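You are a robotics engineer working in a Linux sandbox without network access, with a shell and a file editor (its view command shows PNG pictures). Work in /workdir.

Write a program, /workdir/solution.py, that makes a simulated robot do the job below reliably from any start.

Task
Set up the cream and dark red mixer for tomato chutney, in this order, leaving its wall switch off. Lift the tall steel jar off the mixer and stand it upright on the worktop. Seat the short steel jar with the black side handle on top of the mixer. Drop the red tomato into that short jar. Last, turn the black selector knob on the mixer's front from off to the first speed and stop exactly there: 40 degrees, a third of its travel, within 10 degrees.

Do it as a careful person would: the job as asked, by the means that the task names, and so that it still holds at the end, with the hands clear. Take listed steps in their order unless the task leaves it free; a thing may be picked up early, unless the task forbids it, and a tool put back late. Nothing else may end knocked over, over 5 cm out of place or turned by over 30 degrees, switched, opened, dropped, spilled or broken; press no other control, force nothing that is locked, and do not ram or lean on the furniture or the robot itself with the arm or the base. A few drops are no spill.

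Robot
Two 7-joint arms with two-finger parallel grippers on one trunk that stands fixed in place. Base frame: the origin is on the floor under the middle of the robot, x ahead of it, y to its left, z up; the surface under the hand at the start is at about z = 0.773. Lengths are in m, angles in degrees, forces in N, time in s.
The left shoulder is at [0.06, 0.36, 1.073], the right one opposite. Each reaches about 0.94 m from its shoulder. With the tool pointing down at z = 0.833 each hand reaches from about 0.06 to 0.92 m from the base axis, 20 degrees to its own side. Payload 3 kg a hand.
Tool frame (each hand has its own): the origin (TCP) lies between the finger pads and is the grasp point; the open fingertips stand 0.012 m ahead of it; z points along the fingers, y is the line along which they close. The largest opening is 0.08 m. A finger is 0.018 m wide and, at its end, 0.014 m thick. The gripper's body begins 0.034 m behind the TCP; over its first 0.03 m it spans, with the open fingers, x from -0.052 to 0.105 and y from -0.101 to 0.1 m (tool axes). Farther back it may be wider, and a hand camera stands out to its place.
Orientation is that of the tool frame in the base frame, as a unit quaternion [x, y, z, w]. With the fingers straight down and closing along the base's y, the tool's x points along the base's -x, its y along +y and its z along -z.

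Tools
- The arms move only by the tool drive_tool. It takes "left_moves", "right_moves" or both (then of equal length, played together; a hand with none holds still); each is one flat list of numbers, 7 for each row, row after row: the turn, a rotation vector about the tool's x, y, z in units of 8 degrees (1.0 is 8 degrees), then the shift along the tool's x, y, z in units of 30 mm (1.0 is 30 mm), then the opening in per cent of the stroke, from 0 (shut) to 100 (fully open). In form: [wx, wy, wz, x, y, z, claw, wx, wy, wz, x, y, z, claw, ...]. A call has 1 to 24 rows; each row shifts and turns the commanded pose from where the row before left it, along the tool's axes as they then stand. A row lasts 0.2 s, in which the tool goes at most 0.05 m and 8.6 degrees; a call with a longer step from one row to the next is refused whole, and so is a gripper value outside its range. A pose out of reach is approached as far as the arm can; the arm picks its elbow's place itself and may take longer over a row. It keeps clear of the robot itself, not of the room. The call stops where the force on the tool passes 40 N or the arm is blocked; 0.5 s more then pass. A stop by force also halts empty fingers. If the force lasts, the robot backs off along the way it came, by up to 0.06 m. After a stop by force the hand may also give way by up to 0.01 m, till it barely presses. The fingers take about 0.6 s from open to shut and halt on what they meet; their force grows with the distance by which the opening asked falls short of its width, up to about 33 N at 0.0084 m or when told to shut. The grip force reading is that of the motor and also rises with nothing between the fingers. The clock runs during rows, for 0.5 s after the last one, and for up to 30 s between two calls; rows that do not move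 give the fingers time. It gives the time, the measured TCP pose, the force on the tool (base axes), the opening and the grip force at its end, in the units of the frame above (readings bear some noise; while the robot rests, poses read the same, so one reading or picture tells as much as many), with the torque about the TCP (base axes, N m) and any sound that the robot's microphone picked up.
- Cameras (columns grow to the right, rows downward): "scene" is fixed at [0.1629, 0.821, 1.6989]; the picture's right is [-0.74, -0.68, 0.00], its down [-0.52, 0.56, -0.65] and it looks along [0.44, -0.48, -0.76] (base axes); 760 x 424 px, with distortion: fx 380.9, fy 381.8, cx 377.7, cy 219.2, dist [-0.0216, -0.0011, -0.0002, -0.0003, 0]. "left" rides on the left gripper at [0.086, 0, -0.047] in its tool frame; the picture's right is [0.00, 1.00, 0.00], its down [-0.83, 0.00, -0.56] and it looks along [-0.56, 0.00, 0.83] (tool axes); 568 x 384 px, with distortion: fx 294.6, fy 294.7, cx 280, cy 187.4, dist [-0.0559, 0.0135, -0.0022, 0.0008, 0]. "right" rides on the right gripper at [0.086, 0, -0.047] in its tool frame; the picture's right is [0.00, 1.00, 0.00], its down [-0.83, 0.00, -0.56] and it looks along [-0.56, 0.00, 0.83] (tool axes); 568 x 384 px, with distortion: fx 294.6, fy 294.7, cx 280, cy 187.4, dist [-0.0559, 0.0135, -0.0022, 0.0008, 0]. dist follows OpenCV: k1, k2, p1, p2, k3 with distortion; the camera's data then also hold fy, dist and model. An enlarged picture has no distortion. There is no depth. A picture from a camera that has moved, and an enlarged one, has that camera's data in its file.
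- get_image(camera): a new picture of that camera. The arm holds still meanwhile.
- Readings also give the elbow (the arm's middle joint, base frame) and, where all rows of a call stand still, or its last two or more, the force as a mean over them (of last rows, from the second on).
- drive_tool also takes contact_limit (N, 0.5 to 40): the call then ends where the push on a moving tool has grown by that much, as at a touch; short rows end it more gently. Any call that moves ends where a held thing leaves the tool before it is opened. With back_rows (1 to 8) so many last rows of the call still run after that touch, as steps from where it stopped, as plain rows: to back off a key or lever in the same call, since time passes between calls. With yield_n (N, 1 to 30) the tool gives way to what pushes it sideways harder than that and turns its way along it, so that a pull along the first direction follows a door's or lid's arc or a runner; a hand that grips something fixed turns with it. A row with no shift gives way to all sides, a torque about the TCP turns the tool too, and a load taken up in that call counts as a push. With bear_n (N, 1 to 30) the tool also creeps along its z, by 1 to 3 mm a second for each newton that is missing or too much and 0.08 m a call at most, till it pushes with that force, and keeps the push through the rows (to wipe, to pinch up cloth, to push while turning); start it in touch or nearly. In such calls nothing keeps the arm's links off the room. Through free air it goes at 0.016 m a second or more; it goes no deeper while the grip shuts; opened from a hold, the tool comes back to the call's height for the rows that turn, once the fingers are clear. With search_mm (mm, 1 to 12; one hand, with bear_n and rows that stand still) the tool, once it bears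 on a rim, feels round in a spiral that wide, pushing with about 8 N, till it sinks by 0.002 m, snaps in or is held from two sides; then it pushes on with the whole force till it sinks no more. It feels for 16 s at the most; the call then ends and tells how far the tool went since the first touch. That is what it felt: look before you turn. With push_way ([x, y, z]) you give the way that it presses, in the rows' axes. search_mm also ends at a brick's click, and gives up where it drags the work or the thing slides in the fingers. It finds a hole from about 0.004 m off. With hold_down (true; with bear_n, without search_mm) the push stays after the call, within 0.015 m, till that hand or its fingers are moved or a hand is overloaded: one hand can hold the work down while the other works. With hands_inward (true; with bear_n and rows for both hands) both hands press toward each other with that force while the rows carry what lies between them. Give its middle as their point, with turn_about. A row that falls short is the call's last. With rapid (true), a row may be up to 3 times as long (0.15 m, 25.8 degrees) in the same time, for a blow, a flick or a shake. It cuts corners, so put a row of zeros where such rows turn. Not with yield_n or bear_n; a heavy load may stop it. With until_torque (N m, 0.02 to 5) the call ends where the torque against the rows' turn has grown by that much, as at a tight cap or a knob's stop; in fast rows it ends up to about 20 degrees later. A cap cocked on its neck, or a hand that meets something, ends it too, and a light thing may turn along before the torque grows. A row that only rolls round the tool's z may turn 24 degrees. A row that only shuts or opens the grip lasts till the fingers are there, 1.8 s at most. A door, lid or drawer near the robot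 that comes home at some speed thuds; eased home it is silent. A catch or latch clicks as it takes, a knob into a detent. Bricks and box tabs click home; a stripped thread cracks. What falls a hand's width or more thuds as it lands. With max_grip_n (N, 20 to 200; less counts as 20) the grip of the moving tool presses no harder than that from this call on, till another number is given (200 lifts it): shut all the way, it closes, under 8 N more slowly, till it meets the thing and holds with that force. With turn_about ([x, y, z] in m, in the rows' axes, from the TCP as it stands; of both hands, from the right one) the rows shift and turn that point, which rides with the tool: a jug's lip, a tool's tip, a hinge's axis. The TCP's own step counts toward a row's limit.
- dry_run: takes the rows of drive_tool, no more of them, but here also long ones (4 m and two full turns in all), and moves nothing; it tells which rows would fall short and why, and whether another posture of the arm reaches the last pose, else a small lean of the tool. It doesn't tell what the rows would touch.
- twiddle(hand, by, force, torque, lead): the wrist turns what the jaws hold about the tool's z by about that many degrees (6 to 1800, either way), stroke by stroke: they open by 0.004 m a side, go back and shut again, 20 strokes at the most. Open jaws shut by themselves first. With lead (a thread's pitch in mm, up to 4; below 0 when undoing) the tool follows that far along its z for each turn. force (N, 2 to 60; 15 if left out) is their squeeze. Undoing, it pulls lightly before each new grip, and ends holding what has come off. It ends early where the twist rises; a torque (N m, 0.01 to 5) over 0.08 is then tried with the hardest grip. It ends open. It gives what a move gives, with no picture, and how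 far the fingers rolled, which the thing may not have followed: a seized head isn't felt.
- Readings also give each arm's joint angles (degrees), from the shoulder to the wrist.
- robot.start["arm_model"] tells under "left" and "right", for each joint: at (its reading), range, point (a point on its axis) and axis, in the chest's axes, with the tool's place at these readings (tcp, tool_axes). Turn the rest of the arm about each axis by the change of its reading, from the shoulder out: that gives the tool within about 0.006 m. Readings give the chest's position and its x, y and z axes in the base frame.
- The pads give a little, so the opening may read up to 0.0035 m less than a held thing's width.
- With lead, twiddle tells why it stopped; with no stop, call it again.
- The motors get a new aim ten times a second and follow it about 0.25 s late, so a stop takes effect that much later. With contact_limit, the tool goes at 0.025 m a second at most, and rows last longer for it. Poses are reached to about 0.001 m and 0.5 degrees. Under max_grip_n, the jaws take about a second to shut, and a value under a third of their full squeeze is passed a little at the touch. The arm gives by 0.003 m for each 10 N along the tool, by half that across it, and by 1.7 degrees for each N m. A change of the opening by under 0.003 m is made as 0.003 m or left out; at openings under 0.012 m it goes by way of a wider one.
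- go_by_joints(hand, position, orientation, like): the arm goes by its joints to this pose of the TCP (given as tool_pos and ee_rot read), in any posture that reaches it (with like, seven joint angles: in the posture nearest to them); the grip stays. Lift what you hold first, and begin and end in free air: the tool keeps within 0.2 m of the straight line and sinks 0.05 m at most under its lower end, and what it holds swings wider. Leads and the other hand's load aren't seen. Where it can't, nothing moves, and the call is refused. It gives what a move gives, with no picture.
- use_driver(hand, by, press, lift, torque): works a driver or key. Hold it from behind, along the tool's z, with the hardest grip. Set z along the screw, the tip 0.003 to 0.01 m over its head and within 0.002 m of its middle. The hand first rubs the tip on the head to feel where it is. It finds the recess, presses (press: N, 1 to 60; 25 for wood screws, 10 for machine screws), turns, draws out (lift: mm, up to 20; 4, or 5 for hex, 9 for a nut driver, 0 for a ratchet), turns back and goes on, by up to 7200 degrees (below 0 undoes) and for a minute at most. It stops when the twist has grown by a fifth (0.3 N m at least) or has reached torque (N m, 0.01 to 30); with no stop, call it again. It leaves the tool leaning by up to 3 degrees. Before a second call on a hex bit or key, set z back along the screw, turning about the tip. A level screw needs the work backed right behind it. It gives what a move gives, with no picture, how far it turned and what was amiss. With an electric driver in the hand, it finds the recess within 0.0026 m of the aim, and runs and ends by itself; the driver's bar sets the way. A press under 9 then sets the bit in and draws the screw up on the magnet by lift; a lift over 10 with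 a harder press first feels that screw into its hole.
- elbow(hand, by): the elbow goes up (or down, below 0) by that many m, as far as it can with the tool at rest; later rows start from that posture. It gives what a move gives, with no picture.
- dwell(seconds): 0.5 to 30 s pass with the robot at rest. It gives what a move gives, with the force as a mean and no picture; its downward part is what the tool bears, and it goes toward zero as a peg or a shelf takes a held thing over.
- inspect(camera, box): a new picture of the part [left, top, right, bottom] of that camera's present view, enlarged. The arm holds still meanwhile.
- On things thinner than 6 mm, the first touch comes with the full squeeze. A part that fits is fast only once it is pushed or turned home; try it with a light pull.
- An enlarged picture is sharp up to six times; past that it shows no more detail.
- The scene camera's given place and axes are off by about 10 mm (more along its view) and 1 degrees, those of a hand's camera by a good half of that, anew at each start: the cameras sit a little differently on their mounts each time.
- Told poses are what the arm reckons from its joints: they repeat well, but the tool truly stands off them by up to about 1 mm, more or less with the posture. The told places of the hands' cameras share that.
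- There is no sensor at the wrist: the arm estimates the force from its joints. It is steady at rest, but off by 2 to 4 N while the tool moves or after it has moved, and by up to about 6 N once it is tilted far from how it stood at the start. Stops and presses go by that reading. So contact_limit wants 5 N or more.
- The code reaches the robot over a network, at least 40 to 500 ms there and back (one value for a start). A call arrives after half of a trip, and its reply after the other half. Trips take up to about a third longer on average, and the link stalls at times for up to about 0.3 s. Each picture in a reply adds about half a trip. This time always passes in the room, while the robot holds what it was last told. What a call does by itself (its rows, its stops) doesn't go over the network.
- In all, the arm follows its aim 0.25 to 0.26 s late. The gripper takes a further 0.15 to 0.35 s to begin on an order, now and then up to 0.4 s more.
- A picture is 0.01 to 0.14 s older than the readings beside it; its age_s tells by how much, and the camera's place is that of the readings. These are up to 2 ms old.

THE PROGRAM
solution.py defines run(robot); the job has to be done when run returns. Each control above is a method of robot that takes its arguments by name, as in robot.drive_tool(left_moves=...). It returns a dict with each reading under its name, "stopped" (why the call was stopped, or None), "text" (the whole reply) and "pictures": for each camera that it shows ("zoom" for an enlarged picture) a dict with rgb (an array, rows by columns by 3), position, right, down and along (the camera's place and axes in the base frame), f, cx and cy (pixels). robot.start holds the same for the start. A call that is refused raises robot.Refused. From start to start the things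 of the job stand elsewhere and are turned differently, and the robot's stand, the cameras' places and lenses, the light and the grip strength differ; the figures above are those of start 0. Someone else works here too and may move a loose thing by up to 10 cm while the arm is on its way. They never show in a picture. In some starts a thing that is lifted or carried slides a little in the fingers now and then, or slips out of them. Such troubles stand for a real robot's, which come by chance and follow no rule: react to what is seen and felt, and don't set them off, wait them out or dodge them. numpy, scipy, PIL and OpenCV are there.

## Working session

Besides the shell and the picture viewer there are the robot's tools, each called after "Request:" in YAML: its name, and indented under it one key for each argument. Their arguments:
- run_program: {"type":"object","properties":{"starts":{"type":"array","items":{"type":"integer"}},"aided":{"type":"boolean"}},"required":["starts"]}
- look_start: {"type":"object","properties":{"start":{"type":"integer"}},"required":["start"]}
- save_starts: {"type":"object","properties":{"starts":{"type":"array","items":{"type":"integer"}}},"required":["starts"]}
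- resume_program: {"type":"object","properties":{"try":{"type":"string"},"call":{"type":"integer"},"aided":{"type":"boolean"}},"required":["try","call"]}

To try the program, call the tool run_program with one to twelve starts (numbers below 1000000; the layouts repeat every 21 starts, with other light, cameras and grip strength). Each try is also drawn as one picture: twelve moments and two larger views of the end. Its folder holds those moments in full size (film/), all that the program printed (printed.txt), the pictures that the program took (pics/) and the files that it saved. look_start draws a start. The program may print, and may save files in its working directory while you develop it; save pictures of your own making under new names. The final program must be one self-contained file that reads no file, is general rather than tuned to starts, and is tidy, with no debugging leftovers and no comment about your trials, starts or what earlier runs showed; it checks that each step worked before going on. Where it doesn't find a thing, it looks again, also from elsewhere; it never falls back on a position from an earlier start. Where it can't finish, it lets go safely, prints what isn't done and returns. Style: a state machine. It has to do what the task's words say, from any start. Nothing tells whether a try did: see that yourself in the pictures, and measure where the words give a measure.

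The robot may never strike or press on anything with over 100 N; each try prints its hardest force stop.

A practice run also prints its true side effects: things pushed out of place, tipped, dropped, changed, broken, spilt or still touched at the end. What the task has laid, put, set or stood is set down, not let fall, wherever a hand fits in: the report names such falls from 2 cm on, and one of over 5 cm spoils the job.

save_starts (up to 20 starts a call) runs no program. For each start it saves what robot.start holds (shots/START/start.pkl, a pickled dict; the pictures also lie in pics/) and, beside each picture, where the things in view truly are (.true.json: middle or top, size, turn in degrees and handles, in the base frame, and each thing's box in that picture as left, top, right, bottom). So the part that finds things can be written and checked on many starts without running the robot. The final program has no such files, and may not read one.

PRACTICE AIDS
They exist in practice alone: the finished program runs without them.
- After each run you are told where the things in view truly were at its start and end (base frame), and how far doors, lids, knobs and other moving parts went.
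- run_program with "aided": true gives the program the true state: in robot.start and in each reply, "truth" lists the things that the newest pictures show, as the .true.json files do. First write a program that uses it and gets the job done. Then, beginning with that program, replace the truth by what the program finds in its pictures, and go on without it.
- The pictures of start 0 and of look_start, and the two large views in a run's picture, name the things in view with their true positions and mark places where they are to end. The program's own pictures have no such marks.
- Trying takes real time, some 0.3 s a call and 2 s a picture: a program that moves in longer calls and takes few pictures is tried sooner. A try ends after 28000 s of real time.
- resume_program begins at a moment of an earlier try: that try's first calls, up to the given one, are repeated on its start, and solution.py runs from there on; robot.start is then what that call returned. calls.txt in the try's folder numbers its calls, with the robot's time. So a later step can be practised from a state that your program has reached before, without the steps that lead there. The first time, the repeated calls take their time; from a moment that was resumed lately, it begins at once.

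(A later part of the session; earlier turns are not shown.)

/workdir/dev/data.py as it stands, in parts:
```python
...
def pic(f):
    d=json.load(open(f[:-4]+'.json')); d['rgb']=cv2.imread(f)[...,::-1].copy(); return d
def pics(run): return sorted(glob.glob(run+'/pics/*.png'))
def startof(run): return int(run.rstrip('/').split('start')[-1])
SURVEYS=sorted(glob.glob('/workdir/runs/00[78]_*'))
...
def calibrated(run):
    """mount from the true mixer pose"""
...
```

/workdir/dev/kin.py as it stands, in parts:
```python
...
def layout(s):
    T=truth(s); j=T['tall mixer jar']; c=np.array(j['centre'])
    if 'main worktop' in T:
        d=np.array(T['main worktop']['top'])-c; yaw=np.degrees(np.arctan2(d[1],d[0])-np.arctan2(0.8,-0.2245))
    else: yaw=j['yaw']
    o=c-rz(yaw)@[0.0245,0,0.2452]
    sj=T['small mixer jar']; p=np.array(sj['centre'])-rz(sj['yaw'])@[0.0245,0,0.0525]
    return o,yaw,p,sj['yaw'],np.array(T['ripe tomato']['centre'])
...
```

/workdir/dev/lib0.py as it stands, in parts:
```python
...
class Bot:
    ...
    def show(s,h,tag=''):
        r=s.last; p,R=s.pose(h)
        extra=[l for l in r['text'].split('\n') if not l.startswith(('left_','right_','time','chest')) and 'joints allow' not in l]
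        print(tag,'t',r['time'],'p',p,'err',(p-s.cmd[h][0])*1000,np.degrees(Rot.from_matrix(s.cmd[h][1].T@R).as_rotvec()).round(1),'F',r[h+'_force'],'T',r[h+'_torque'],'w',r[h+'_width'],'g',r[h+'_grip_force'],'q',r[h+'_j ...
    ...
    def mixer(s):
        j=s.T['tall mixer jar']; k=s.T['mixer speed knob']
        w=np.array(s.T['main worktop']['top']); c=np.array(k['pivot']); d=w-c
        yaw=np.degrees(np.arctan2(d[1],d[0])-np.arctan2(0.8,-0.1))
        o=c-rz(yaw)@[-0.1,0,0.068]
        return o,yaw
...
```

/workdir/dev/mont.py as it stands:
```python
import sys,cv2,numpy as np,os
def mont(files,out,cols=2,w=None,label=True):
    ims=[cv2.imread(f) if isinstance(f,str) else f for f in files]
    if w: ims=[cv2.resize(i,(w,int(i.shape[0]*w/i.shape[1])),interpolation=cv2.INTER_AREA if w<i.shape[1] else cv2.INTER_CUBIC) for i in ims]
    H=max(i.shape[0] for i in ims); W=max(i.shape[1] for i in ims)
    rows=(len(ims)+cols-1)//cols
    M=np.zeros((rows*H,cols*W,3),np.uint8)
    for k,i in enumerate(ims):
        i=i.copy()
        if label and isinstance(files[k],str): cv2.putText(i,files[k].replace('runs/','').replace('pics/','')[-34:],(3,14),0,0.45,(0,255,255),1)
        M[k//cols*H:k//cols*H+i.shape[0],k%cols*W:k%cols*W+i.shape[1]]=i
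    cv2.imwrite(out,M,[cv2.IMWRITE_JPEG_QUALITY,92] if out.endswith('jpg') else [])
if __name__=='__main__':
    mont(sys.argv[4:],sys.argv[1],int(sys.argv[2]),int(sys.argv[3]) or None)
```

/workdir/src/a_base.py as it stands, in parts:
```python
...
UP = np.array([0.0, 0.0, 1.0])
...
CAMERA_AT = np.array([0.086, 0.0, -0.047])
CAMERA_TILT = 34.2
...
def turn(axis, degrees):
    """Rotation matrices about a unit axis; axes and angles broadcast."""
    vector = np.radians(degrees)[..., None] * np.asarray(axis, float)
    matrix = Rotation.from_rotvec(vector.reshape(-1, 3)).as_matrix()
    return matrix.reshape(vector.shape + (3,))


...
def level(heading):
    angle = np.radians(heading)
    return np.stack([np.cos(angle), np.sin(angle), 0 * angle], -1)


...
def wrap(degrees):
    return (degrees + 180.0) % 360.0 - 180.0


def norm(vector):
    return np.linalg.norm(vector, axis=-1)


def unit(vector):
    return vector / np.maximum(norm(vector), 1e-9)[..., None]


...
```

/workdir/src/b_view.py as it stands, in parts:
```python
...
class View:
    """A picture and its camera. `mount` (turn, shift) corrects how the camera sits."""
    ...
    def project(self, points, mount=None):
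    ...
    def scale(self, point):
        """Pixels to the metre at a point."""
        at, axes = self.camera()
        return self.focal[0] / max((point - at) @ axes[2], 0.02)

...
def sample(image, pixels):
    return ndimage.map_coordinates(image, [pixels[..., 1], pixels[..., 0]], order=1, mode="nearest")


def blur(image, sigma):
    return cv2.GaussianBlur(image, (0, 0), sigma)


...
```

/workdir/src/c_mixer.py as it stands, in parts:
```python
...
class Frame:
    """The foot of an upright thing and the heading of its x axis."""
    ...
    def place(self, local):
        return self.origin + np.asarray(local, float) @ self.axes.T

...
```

```bash
cd /workdir && cat > src/d_things.py <<'EOF'


# ---------------------------------------------------------------- jar and tomato

JAR_RADIUS = 0.0515
JAR_HEIGHT = 0.105
RIM_RADIUS = 0.0480
RIM_HEIGHT = 0.1028
RIM_BEAD = 0.0022
BLADE_HEIGHT = 0.038
HANDLE_REACH = 0.105
TOMATO_RADIUS = 0.0255
TOMATO_HEIGHT = 0.021


def plan_view(view, image, frame, x, y, height):
    """An image laid out on a level grid of `frame`; NaN where it is out of sight."""
    grid = np.stack(np.broadcast_arrays(x[:, None], y, height), -1)
    pixels = view.project(frame.place(grid)).astype(np.float32)
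    return cv2.remap(image, pixels, None, cv2.INTER_LINEAR, borderValue=np.nan)


def find_rim(views, frame, x_span, y_span):
    """The foot of the short jar, standing level with `frame`, by its bright steel rim."""
    step = 0.0015
    x, y = np.arange(*x_span, step), np.arange(*y_span, step)
    spokes = step * np.moveaxis(np.mgrid[-37:38, -37:38], 0, -1)
    ring = np.exp(-0.5 * ((norm(spokes) - RIM_RADIUS - RIM_BEAD) / 0.0008) ** 2)
    disc = (norm(spokes) < RIM_RADIUS) & (norm(spokes) > RIM_RADIUS - 0.006)
    scores = []
    for view in views:
        steel = np.log(view.rgb.min(2) + 15.0)
        steel = blur(steel, max(0.5 * step * view.scale(frame.origin + JAR_HEIGHT * UP), 0.5))
        slope = np.stack(np.gradient(blur(plan_view(view, steel, frame, x, y, RIM_HEIGHT), 1.0)), -1)
        slope = np.nan_to_num(slope / (norm(slope)[..., None] + 0.03))
        score = -sum(cv2.filter2D(slope[..., k], -1, ring * unit(spokes)[..., k] / ring.sum()) for k in (0, 1))
        tint = np.ptp(view.rgb, axis=2) / (view.rgb.max(2) + 20.0)
        tint = np.nan_to_num(plan_view(view, tint, frame, x, y, RIM_HEIGHT))
        scores.append(score - cv2.filter2D(tint, -1, disc / disc.sum()))
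    score = np.sort(scores, 0)[-3:].mean(0)
    i, j = np.unravel_index(score.argmax(), score.shape)
    return frame.place([x[i], y[j], 0.0]), score[i, j], score


def bar_scores(views, foot, angles, radii, half_width, height):
    """How well the two edges of a radial bar show at each angle round a jar."""
    score = 0.0
    for view in views:
        shade = blur(np.log(view.grey + 15.0), max(0.0005 * view.scale(foot), 0.6))
        spine = foot + height * UP + radii[:, None, None] * level(angles)
        steps = []
        for side in (-1.0, 1.0):
            inner, outer = (sample(shade, view.project(spine + side * offset * level(angles + 90.0)))
                            for offset in (half_width - 0.0015, half_width + 0.0015))
            steps.append(np.abs(np.tanh((outer - inner) / 0.15).mean(0)))
        score = score + np.sqrt(steps[0] * steps[1]) + 0.25 * (steps[0] + steps[1])
    return score / len(views)


def find_tomatoes(view, height):
    """Middles of the round, bright red patches that have a tomato's size if they lie at `height`."""
    red, green, blue = np.moveaxis(blur(view.rgb, 0.8), -1, 0)
    mask = (red > 1.55 * np.maximum(green, blue) + 8.0) & (np.abs(green - blue - 0.04 * red) < 0.15 * red)
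    labels, _ = ndimage.label(ndimage.binary_opening(ndimage.binary_fill_holes(mask), iterations=2))
    found = []
    for outline in cv2.findContours((labels > 0).astype(np.uint8), cv2.RETR_EXTERNAL, cv2.CHAIN_APPROX_NONE)[0]:
        hull = cv2.convexHull(outline)[:, 0].astype(float)
        if len(hull) < 6:
            continue
        rays = view.rays(hull)
        axis = np.linalg.lstsq(rays, np.ones(len(rays)), rcond=None)[0]
        distance = (height - view.at[2]) / min(unit(axis)[2], -1e-3)
        radii = distance * norm(np.cross(rays, unit(axis)))
        if abs(radii.mean() / TOMATO_RADIUS - 1.0) < 0.25 and radii.std() < 0.12 * radii.mean():
            found.append((view.at + distance * unit(axis), radii.mean(), radii.std()))
    return found
EOF
cat > dev/t_things.py <<'EOF'
from data import *
import time
for run in SURVEYS:
    m,mt=calibrated(run); V=[View(pic(f),mt) for f in pics(run)[10:]]; o,yaw,sj,sy,tom=layout(startof(run)%21)
    sj=sj-0.002*level(sy)
    t=time.time(); foot,s,S=find_rim(V,m,(-0.65,0.1),(-0.35,0.55)); t=time.time()-t
    i,j=np.unravel_index(S.argmax(),S.shape); S[max(0,i-15):i+15,max(0,j-15):j+15]=0
    A=np.arange(0,360,2.); H=bar_scores(V,foot,A,np.arange(0.058,0.095,0.003),0.0085,0.088); Bl=bar_scores(V,foot,A,np.r_[-0.027:-0.006:0.002,0.008:0.028:0.002],0.0045,0.038)
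    far=np.abs(wrap(A-sy))>20
    T=[find_tomatoes(v,o[2]+0.021) for v in V]
    print(startof(run),len(V),'jar',((foot-sj)*1000).round(1)[:2],'%.2f %.2f t%.1f'%(s,S.max(),t),'handle %d %.2f %.2f'%(wrap(A[H.argmax()]-sy),H[~far].max(),H[far].max()),'blade %d %.2f'%(wrap(2*(A[Bl.argmax()]-sy))/2,Bl.max()),'both %d'%wrap(A[(H+Bl).argmax()]-sy),'tom',[['%.0f/%.0f'%(norm((x[0]-tom)[:2])*1000,x[1]*1000) for x in t] for t in T])
EOF
cd dev && python3 t_things.py
```

```text
0 5 jar [126.9 105.4] 0.28 0.28 t0.6 handle 159 0.16 0.89 blade -61 0.24 both 159 tom [['2/28'], ['2/29'], ['1/28'], ['1/28'], ['2/28']]
10 5 jar [ 6.8 -2. ] 0.39 0.32 t0.5 handle 1 0.65 0.37 blade -1 0.26 both 1 tom [['3/28'], ['4/28'], ['3/28'], ['2/28'], ['2/28']]
3 5 jar [6.4 0.3] 0.36 0.26 t0.5 handle 0 0.57 0.22 blade -6 0.39 both 0 tom [['5/27'], ['5/27'], ['6/27'], ['6/27', '376/27'], ['8/27']]
9 5 jar [ 3.2 -6.9] 0.34 0.25 t0.5 handle 5 0.54 0.26 blade -7 0.52 both -3 tom [['6/27'], ['4/28'], ['4/28'], ['2/28'], ['2/28']]
22 5 jar [9.1 3.6] 0.40 0.30 t0.5 handle 0 0.48 0.25 blade -2 0.45 both 0 tom [['0/27'], ['1/27'], ['1/27'], ['2/27'], ['3/27', '582/24']]
23 5 jar [ 4.5 -9.8] 0.39 0.28 t0.5 handle 1 0.51 0.29 blade 1 0.40 both 1 tom [['1/28', '200/28'], ['1/28'], ['0/28', '209/22'], ['1/28'], ['1/27']]
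26 5 jar [11.7  2.5] 0.32 0.27 t0.5 handle 5 0.52 0.26 blade 1 0.42 both 5 tom [['4/27'], ['3/28'], ['3/27', '537/28'], ['2/27'], ['3/27', '536/25']]
27 5 jar [5.7 5.8] 0.36 0.29 t0.5 handle 4 0.76 0.25 blade 2 0.56 both 4 tom [['4/26', '522/23'], ['5/26'], ['3/26'], ['3/26'], ['2/26']]
28 5 jar [6.4 2.5] 0.35 0.26 t0.5 handle -1 0.48 0.28 blade -1 0.39 both -1 tom [['1/26'], ['2/27'], ['2/26'], ['2/26'], ['2/26']]
29 5 jar [ 2.3 -7.7] 0.37 0.28 t0.5 handle 5 0.50 0.22 blade -5 0.54 both -3 tom [['3/26', '662/21', '709/24'], ['2/26'], ['4/26'], ['4/26'], ['6/25', '670/27']]
33 5 jar [ 2.4 -6.1] 0.34 0.26 t0.5 handle 6 0.55 0.27 blade -2 0.63 both 6 tom [['1/27'], ['1/28'], ['1/28', '550/24'], ['1/28'], ['1/27', '555/26']]
35 5 jar [10.7  8.1] 0.29 0.29 t0.5 handle 1 0.53 0.28 blade -1 0.48 both 1 tom [['1/27'], ['3/28'], ['1/28'], ['1/28'], ['2/27']]
36 5 jar [ 4.7 -6. ] 0.30 0.24 t0.5 handle 2 0.40 0.23 blade 12 0.39 both 8 tom [[], [], ['4/27'], ['2/28'], ['1/27']]
41 5 jar [6.3 1.3] 0.41 0.22 t0.5 handle -2 0.49 0.22 blade -6 0.38 both -2 tom [['2/28'], ['1/29'], ['1/29', '289/19'], ['1/29'], ['0/28']]
```

```bash
cd /workdir/dev && cat > t_ortho.py <<'EOF'
from data import *
ims=[]
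for run in [SURVEYS[i] for i in (0,4,11)]:
    m,mt=calibrated(run); V=[View(pic(f),mt) for f in pics(run)[10:]]; o,yaw,sj,sy,tom=layout(startof(run)%21)
    sj=sj-0.002*level(sy); x=np.arange(-0.11,0.11,0.0008)
    for v in V:
        im=np.nan_to_num(plan_view(v,v.rgb,Frame(sj,0),x,x,0.1028)); im=np.clip(255*(im/255)**.6,0,255).astype(np.uint8)[...,::-1].copy()
        for a in range(0,360,20): p=(0.0502*level(a)+0.11)/0.0008; im[int(p[0]+.5),int(p[1]+.5)]=(0,0,255)
        ims.append(im)
mont(ims,'/workdir/view/a.jpg',5)
EOF
python3 t_ortho.py
```

```text
(no output)
```

View /workdir/view/a.jpg

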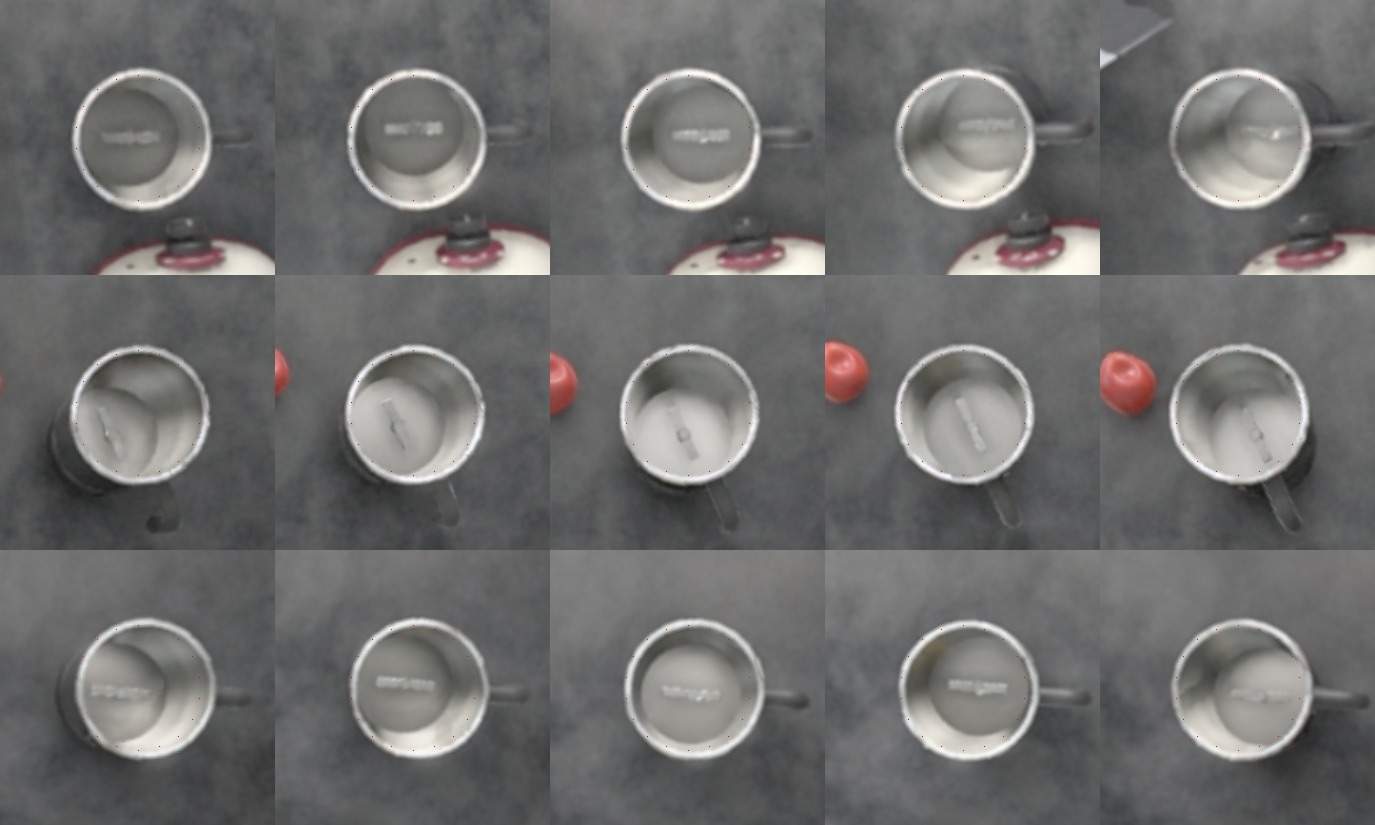

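```bash
cd /workdir/dev && ls ../runs/018_start4/pics/*.png | tr '\n' ' ' | sed 's#../runs/018_start4/pics/##g'; cat > t_prof.py <<'EOF'
from data import *
R=np.arange(0.044,0.061,0.001); A=np.arange(0,360,3.)
print(R*1000)
for run in [SURVEYS[i] for i in (0,4,7,11)]:
    m,mt=calibrated(run); V=[View(pic(f),mt) for f in pics(run)[10:]]; o,yaw,sj,sy,tom=layout(startof(run)%21)
    sj=sj-0.002*level(sy)
    P=sj+0.104*UP+R[:,None,None]*level(A)
    print(np.mean([sample(v.grey,v.project(P)).mean(1) for v in V],0).round(0))
EOF
python3 t_prof.py; python3 mont.py ../view/a.jpg 2 760 ../runs/006_start4/pics/037_right.png ../runs/006_start4/pics/046_right.png $(ls ../runs/018_start4/pics/*right.png | sed -n '3p;4p')
```

```text
055_zoom.png 056_scene.png 057_zoom.png 059_zoom.png 060_right.png 062_zoom.png 063_right.png 065_zoom.png 067_right.png 070_zoom.png 074_zoom.png 077_zoom.png 081_zoom.png 088_right.png 089_zoom.png 096_right.png 097_zoom.png 099_right.png 101_right.png 104_right.png 106_right.png 108_right.png 111_right.png 113_right.png 115_right.png 117_right.png 119_right.png 122_right.png 125_right.png 126_zoom.png [44. 45. 46. 47. 48. 49. 50. 51. 52. 53. 54. 55. 56. 57. 58. 59. 60.]
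[ 99.  99. 101. 108. 119. 133. 148. 160. 165. 163. 152. 135. 113.  92.  73.  60.  53.]
[105. 105. 104. 105. 111. 124. 143. 163. 175. 171. 148. 118.  88.  64.  51.  45.  44.]
[ 99. 100. 101. 104. 108. 114. 121. 127. 132. 132. 127. 116. 102.  85.  68.  55.  49.]
[ 99. 104. 113. 124. 134. 139. 139. 135. 128. 121. 116. 111. 106.  99.  89.  78.  66.]
```

View /workdir/view/a.jpg

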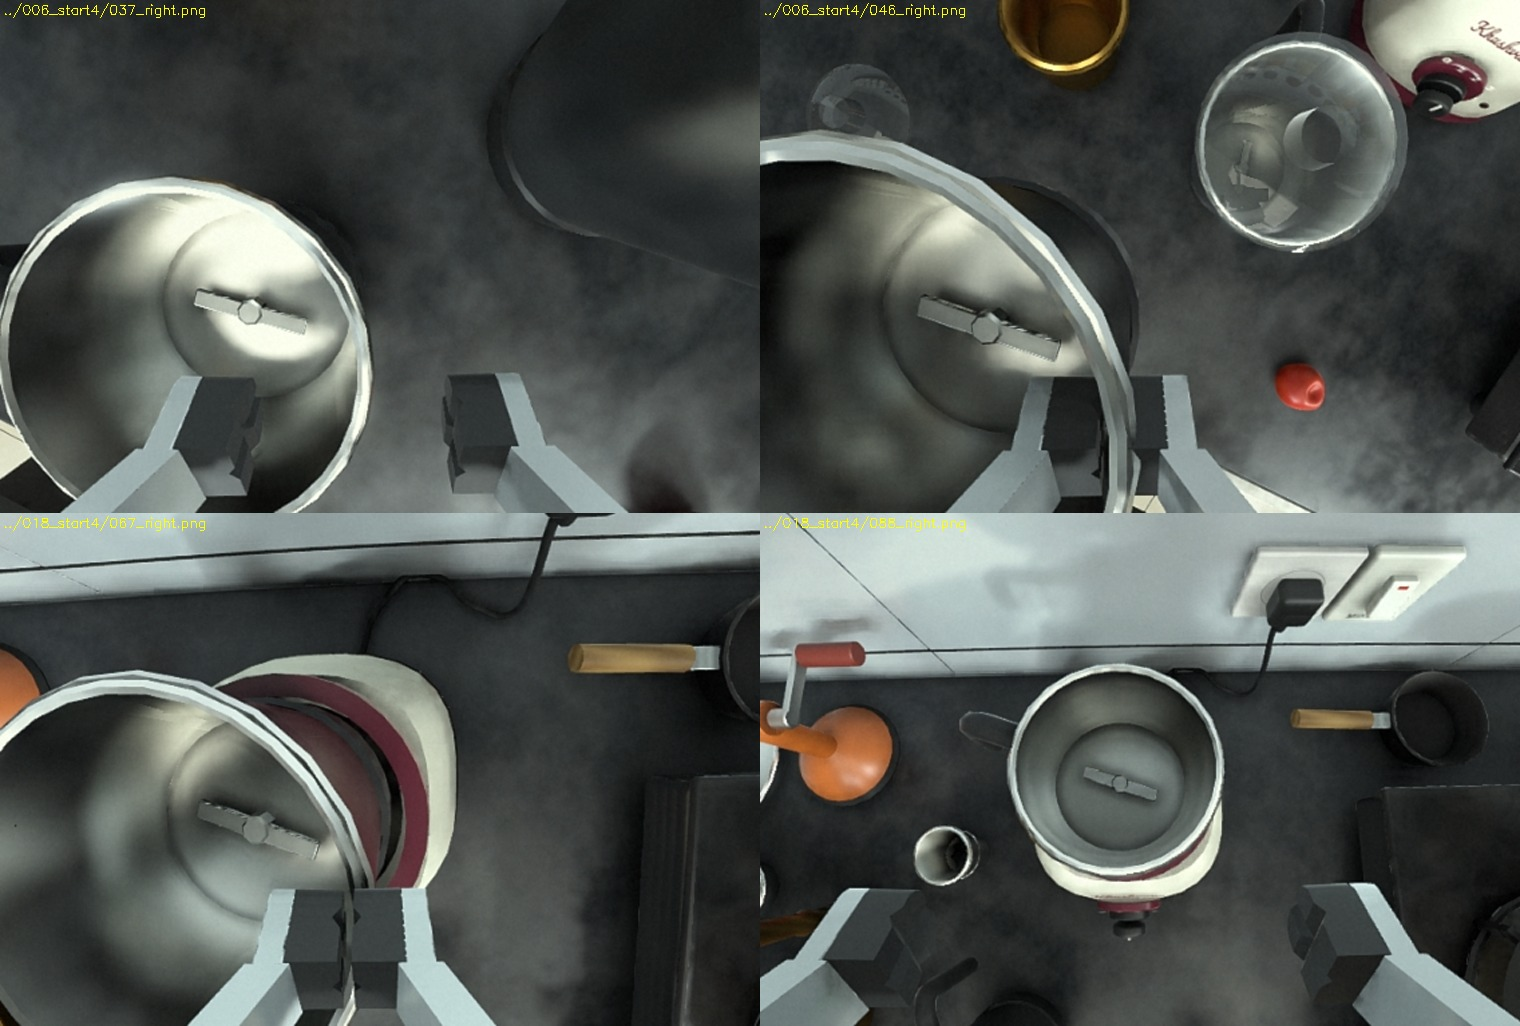

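```bash
cd /workdir && sed -i 's/^RIM_RADIUS = .*/RIM_RADIUS = 0.0522/; s/^RIM_HEIGHT = .*/RIM_HEIGHT = 0.104/; s/^RIM_BEAD = .*/RIM_BEAD = 0.0025/; s/RIM_RADIUS - RIM_BEAD) \/ 0.0008/RIM_RADIUS - RIM_BEAD - 0.001) \/ 0.001/' src/d_things.py && cat > src/e_room.py <<'EOF'


# ---------------------------------------------------------------- what stands on the worktop

CELL = 0.01
GRID_X, GRID_Y, GRID_Z = np.arange(-0.70, 0.20, CELL), np.arange(-0.62, 0.66, CELL), np.arange(0.0, 0.80, CELL)
GRID = np.stack(np.broadcast_arrays(GRID_X[:, None], GRID_Y, 0.0), -1)
LAYERS = np.r_[-0.78, -0.4, -0.2, -0.12, -0.06, 0.0, np.arange(0.02, 0.39, 0.012)]


def texture(view):
    """Local contrast of a hand camera's picture; NaN where the open fingers show."""
    shade = np.log(view.grey + 15.0)
    contrast = np.tanh((blur(shade, 1.3) - blur(shade, 6.0)) / 0.15)
    columns, rows = ((np.arange(view.size[k]) - view.middle[k]) / view.focal[k] for k in (0, 1))
    contrast[(rows[:, None] > 0.30) & (np.abs(columns) > 0.28)] = np.nan
    return contrast


def sweep(view, views, textures, worktop):
    """Heights above the worktop of what `view` shows, at a third of its size; NaN where unsure."""
    columns, rows = np.meshgrid(np.arange(1, view.size[0], 3), np.arange(1, view.size[1], 3))
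    rays = view.rays(np.stack([columns, rows], -1)).reshape(rows.shape + (3,))
    own, agreement = textures[view][rows, columns], []
    for height in LAYERS:
        points = view.at + rays * (worktop + height - view.at[2]) / np.minimum(rays[..., 2:], -0.1)
        matches = []
        for other in (other for other in views if other is not view):
            seen = cv2.remap(textures[other], other.project(points).astype(np.float32), None,
                             cv2.INTER_LINEAR, borderValue=np.nan)
            blind = np.isnan(seen + own)
            a, b = np.where(blind, 0, seen), np.where(blind, 0, own)
            match = 2 * blur(a * b, 2.0) / (blur(a * a + b * b, 2.0) + 0.004)
            matches.append(np.where(blur(blind.astype(np.float32), 1.4) > 0.1, 0, match))
        agreement.append(np.sort(matches, 0)[-2:].mean(0))
    return np.where(np.max(agreement, 0) > 0.65, LAYERS[np.argmax(agreement, 0)], np.nan).astype(np.float32)


def relief(views, mixer):
    """On the grid: how high things stand, and where there is worktop."""
    textures = {view: texture(view) for view in views}
    on, through = np.zeros((2, len(LAYERS)) + GRID.shape[:2])
    for view in views:
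        heights = sweep(view, views, textures, mixer.origin[2])
        for k in np.flatnonzero(LAYERS >= 0):
            pixels = (view.project(mixer.place(GRID + LAYERS[k] * UP)) - 1.0) / 3.0
            seen = cv2.remap(heights, pixels.astype(np.float32), None, cv2.INTER_NEAREST, borderValue=np.nan)
            on[k] += np.abs(seen - LAYERS[k]) < 0.013
            through[k] += seen < LAYERS[k] - 0.013
    solid = (on >= 2) & (on > through)
    pieces, _ = ndimage.label(solid & (LAYERS > 0.025)[:, None, None], np.ones((3, 3, 3)))
    sizeable = (pieces > 0) & (np.bincount(pieces.ravel())[pieces] >= 20)
    heights = (sizeable * (LAYERS - 0.008)[:, None, None]).max(0)
    level_top = np.pad(solid[LAYERS == 0][0] | (heights > 0), 8)
    level_top = ndimage.binary_closing(ndimage.binary_opening(level_top, iterations=2), iterations=5)
    return heights, ndimage.binary_fill_holes(level_top)[8:-8, 8:-8]
EOF
cat > dev/t_relief.py <<'EOF'
from data import *
import time
def relief_image(h,top,k=3):
    im=cv2.applyColorMap((np.clip(h/0.38,0,1)*255).astype(np.uint8),cv2.COLORMAP_TURBO); im[(h<=0)&~top]=160
    return cv2.resize(im[::-1,::-1],None,fx=k,fy=k,interpolation=0)
if __name__=='__main__':
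  ims=[]
  for run in SURVEYS:
    m,mt=calibrated(run); V=[View(pic(f),mt) for f in pics(run)[10:]]
    t=time.time(); h,top=relief(V,m); t=time.time()-t
    np.savez('/workdir/view/relief_%d.npz'%(startof(run)%21),h=h,top=top)
    ims.append(relief_image(h,top))
  print(t); mont(ims,'/workdir/view/a.png',4)
EOF
cd dev && python3 t_things.py | cut -c1-100; python3 t_relief.py
```

```text
0 5 jar [1.5 3.1] 0.84 0.24 t0.5 handle -1 0.75 0.25 blade -1 0.97 both -1 tom [['2/28'], ['2/29'], 
10 5 jar [-2.4 -4.5] 0.80 0.22 t0.5 handle 7 0.62 0.40 blade 3 0.32 both 7 tom [['3/28'], ['4/28'], 
3 5 jar [-2.5  3.6] 0.83 0.19 t0.5 handle 0 0.61 0.22 blade 0 0.61 both 0 tom [['5/27'], ['5/27'], [
9 5 jar [-0.5  0.3] 0.86 0.26 t0.5 handle 7 0.57 0.30 blade 1 0.94 both 1 tom [['6/27'], ['4/28'], [
22 5 jar [1.4 1.1] 0.85 0.22 t0.5 handle 0 0.60 0.23 blade 0 0.55 both 0 tom [['0/27'], ['1/27'], ['
23 5 jar [-0.9 -1.9] 0.81 0.22 t0.5 handle 7 0.54 0.29 blade -1 0.44 both 7 tom [['1/28', '200/28'],
26 5 jar [1.4 4.8] 0.77 0.20 t0.5 handle -3 0.64 0.38 blade 1 0.54 both -3 tom [['4/27'], ['3/28'], 
27 5 jar [-3.1  3.6] 0.82 0.20 t0.5 handle -6 0.65 0.26 blade 2 0.84 both 0 tom [['4/26', '522/23'],
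28 5 jar [-2.7  1.7] 0.85 0.23 t0.5 handle 1 0.46 0.33 blade -1 0.72 both 1 tom [['1/26'], ['2/27'],
29 5 jar [-1.8  0. ] 0.85 0.23 t0.5 handle 11 0.41 0.23 blade -5 0.47 both -3 tom [['3/26', '662/21'
33 5 jar [-2.5 -0.4] 0.86 0.20 t0.5 handle 12 0.48 0.26 blade -2 0.71 both 0 tom [['1/27'], ['1/28']
35 5 jar [-0.   5.9] 0.83 0.23 t0.5 handle -7 0.55 0.26 blade 1 0.85 both -1 tom [['1/27'], ['3/28']
36 5 jar [-0.1  1.3] 0.85 0.27 t0.5 handle 0 0.51 0.22 blade 4 0.75 both 0 tom [[], [], ['4/27'], ['
41 5 jar [-2.5 -0.9] 0.85 0.24 t0.5 handle -4 0.51 0.24 blade 0 0.75 both 0 tom [['2/28'], ['1/29'],
1.1026391983032227
```

View /workdir/view/a.png

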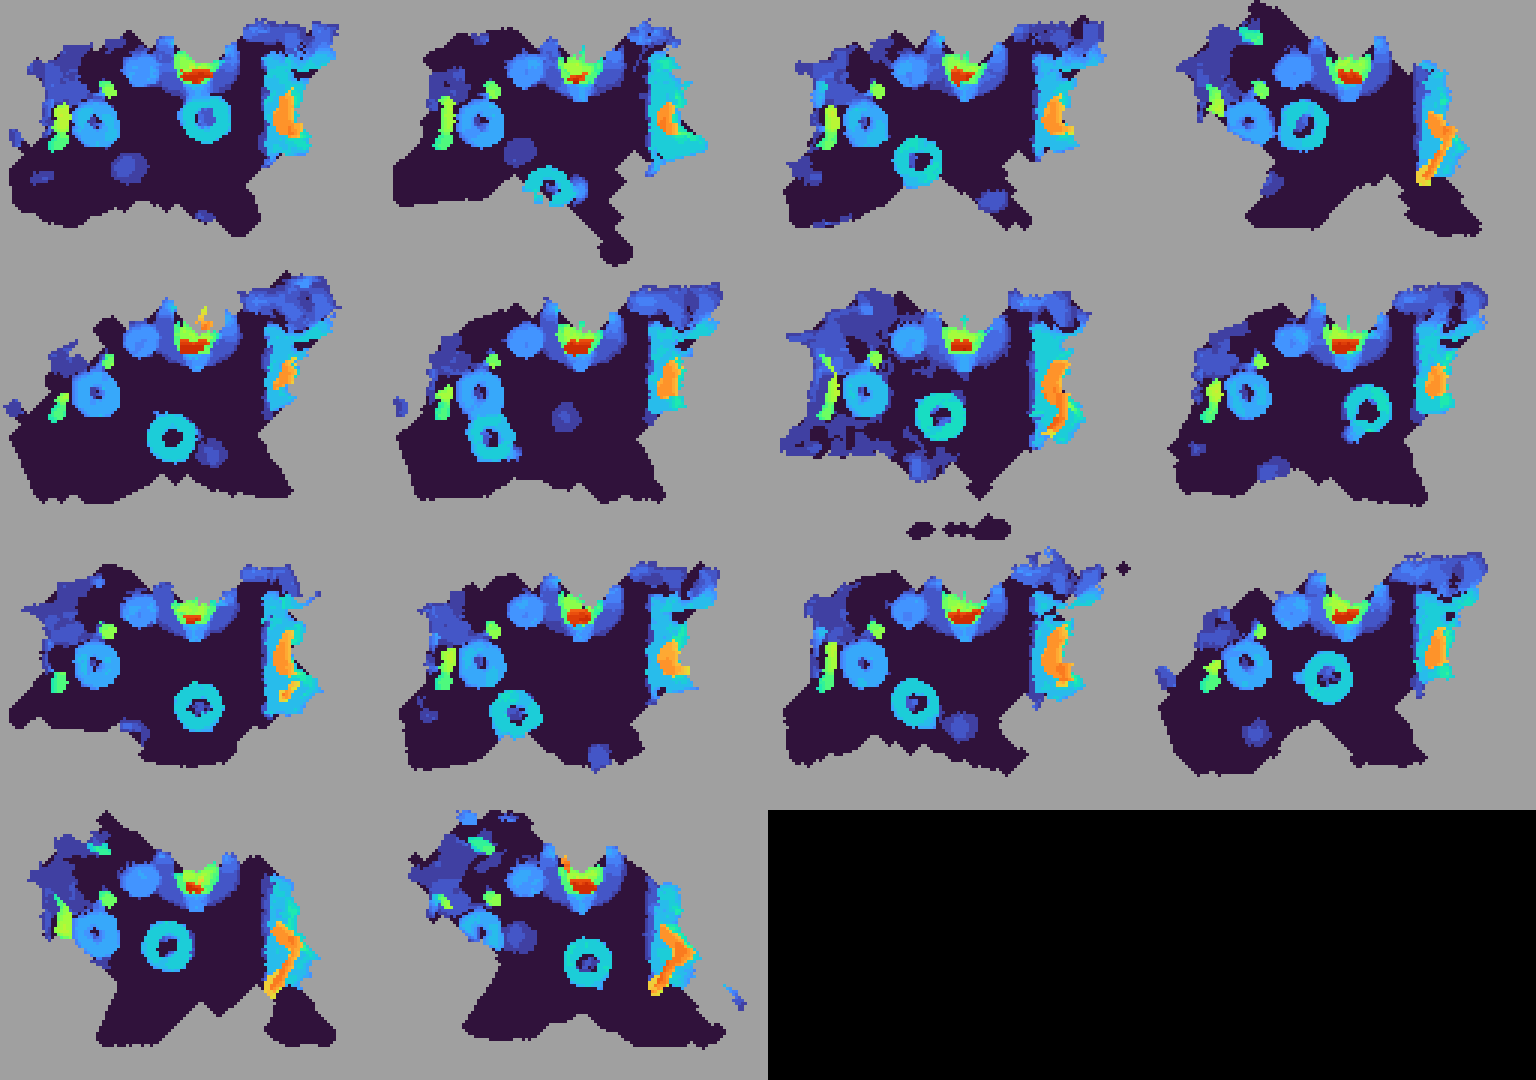

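```bash
cd /workdir/dev && cat > t_fing.py <<'EOF'
from data import *
ims=[]
for run in [SURVEYS[i] for i in (0,4,7,11)]:
    v=View(pic(pics(run)[13]),np.zeros(6)); T=v.told_axes.T@np.array([[0,1,0],[-1,0,0],[0,0,1.]]); T=T@turn([0,1,0],CAMERA_TILT); tcp=v.told_at-T@CAMERA_AT
    z=np.arange(0.025,-0.035,-0.0002); y=np.r_[np.arange(-0.08,-0.03,0.0002),np.arange(0.03,0.08,0.0002)]
    P=np.stack(np.broadcast_arrays(0.009,y,z[:,None]),-1)
    im=cv2.remap(v.rgb,v.project(tcp+P@T.T).astype(np.float32),None,cv2.INTER_CUBIC); im=np.clip(im,0,255).astype(np.uint8)[...,::-1].copy()
    im[25::50,::4]=(0,0,255); im[::4,::50]=(0,0,255)
    ims.append(im)
mont(ims,'/workdir/view/a.jpg',2)
EOF
python3 t_fing.py; python3 - <<'EOF'
import pickle,numpy as np
from scipy.spatial.transform import Rotation as R
for s in (0,1,2):
  st=pickle.load(open(f'/workdir/shots/{s}/start.pkl','rb'))
  for h in('left','right'):
    T=R.from_quat(st[h+'_ee_rot']).as_matrix(); c=st['pictures'][h]
    print(T.T@(np.array(c['position'])-st[h+'_tool_pos']),T.T@c['along'],T.T@c['right'],c['rgb'].shape,c['f'],c['cx'],c['cy'])
EOF
```

```text
[ 0.0859 -0.0004 -0.0474] [-0.5623 -0.001   0.8269] [-2.e-03  1.e+00 -1.e-04] (384, 568, 3) 294.6 280.0 187.4
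[ 8.66e-02 -1.00e-04 -4.73e-02] [-0.5619 -0.0011  0.8273] [-2.1e-03  1.0e+00 -1.0e-04] (384, 568, 3) 294.6 280.0 187.4
[ 0.086  -0.0006 -0.0476] [-5.624e-01 -6.000e-04  8.268e-01] [-7.e-04  1.e+00  4.e-04] (384, 568, 3) 294.6 280.0 187.4
[ 0.08659983 -0.0001732  -0.0474    ] [-5.62199876e-01  6.24399876e-04  8.27000000e-01] [ 7.0000060e-04  1.0000006e+00 -4.0000000e-04] (384, 568, 3) 294.6 280.0 187.4
[ 0.08589706 -0.0006283  -0.0477283 ] [-5.63355750e-01  4.74944250e-04  8.26274944e-01] [-0.0015966  0.9999988 -0.0017012] (384, 568, 3) 294.6 280.0 187.4
[ 0.0866 -0.0003 -0.0473] [-5.624e-01  6.000e-04  8.268e-01] [-3.e-04  1.e+00 -9.e-04] (384, 568, 3) 294.6 280.0 187.4
```

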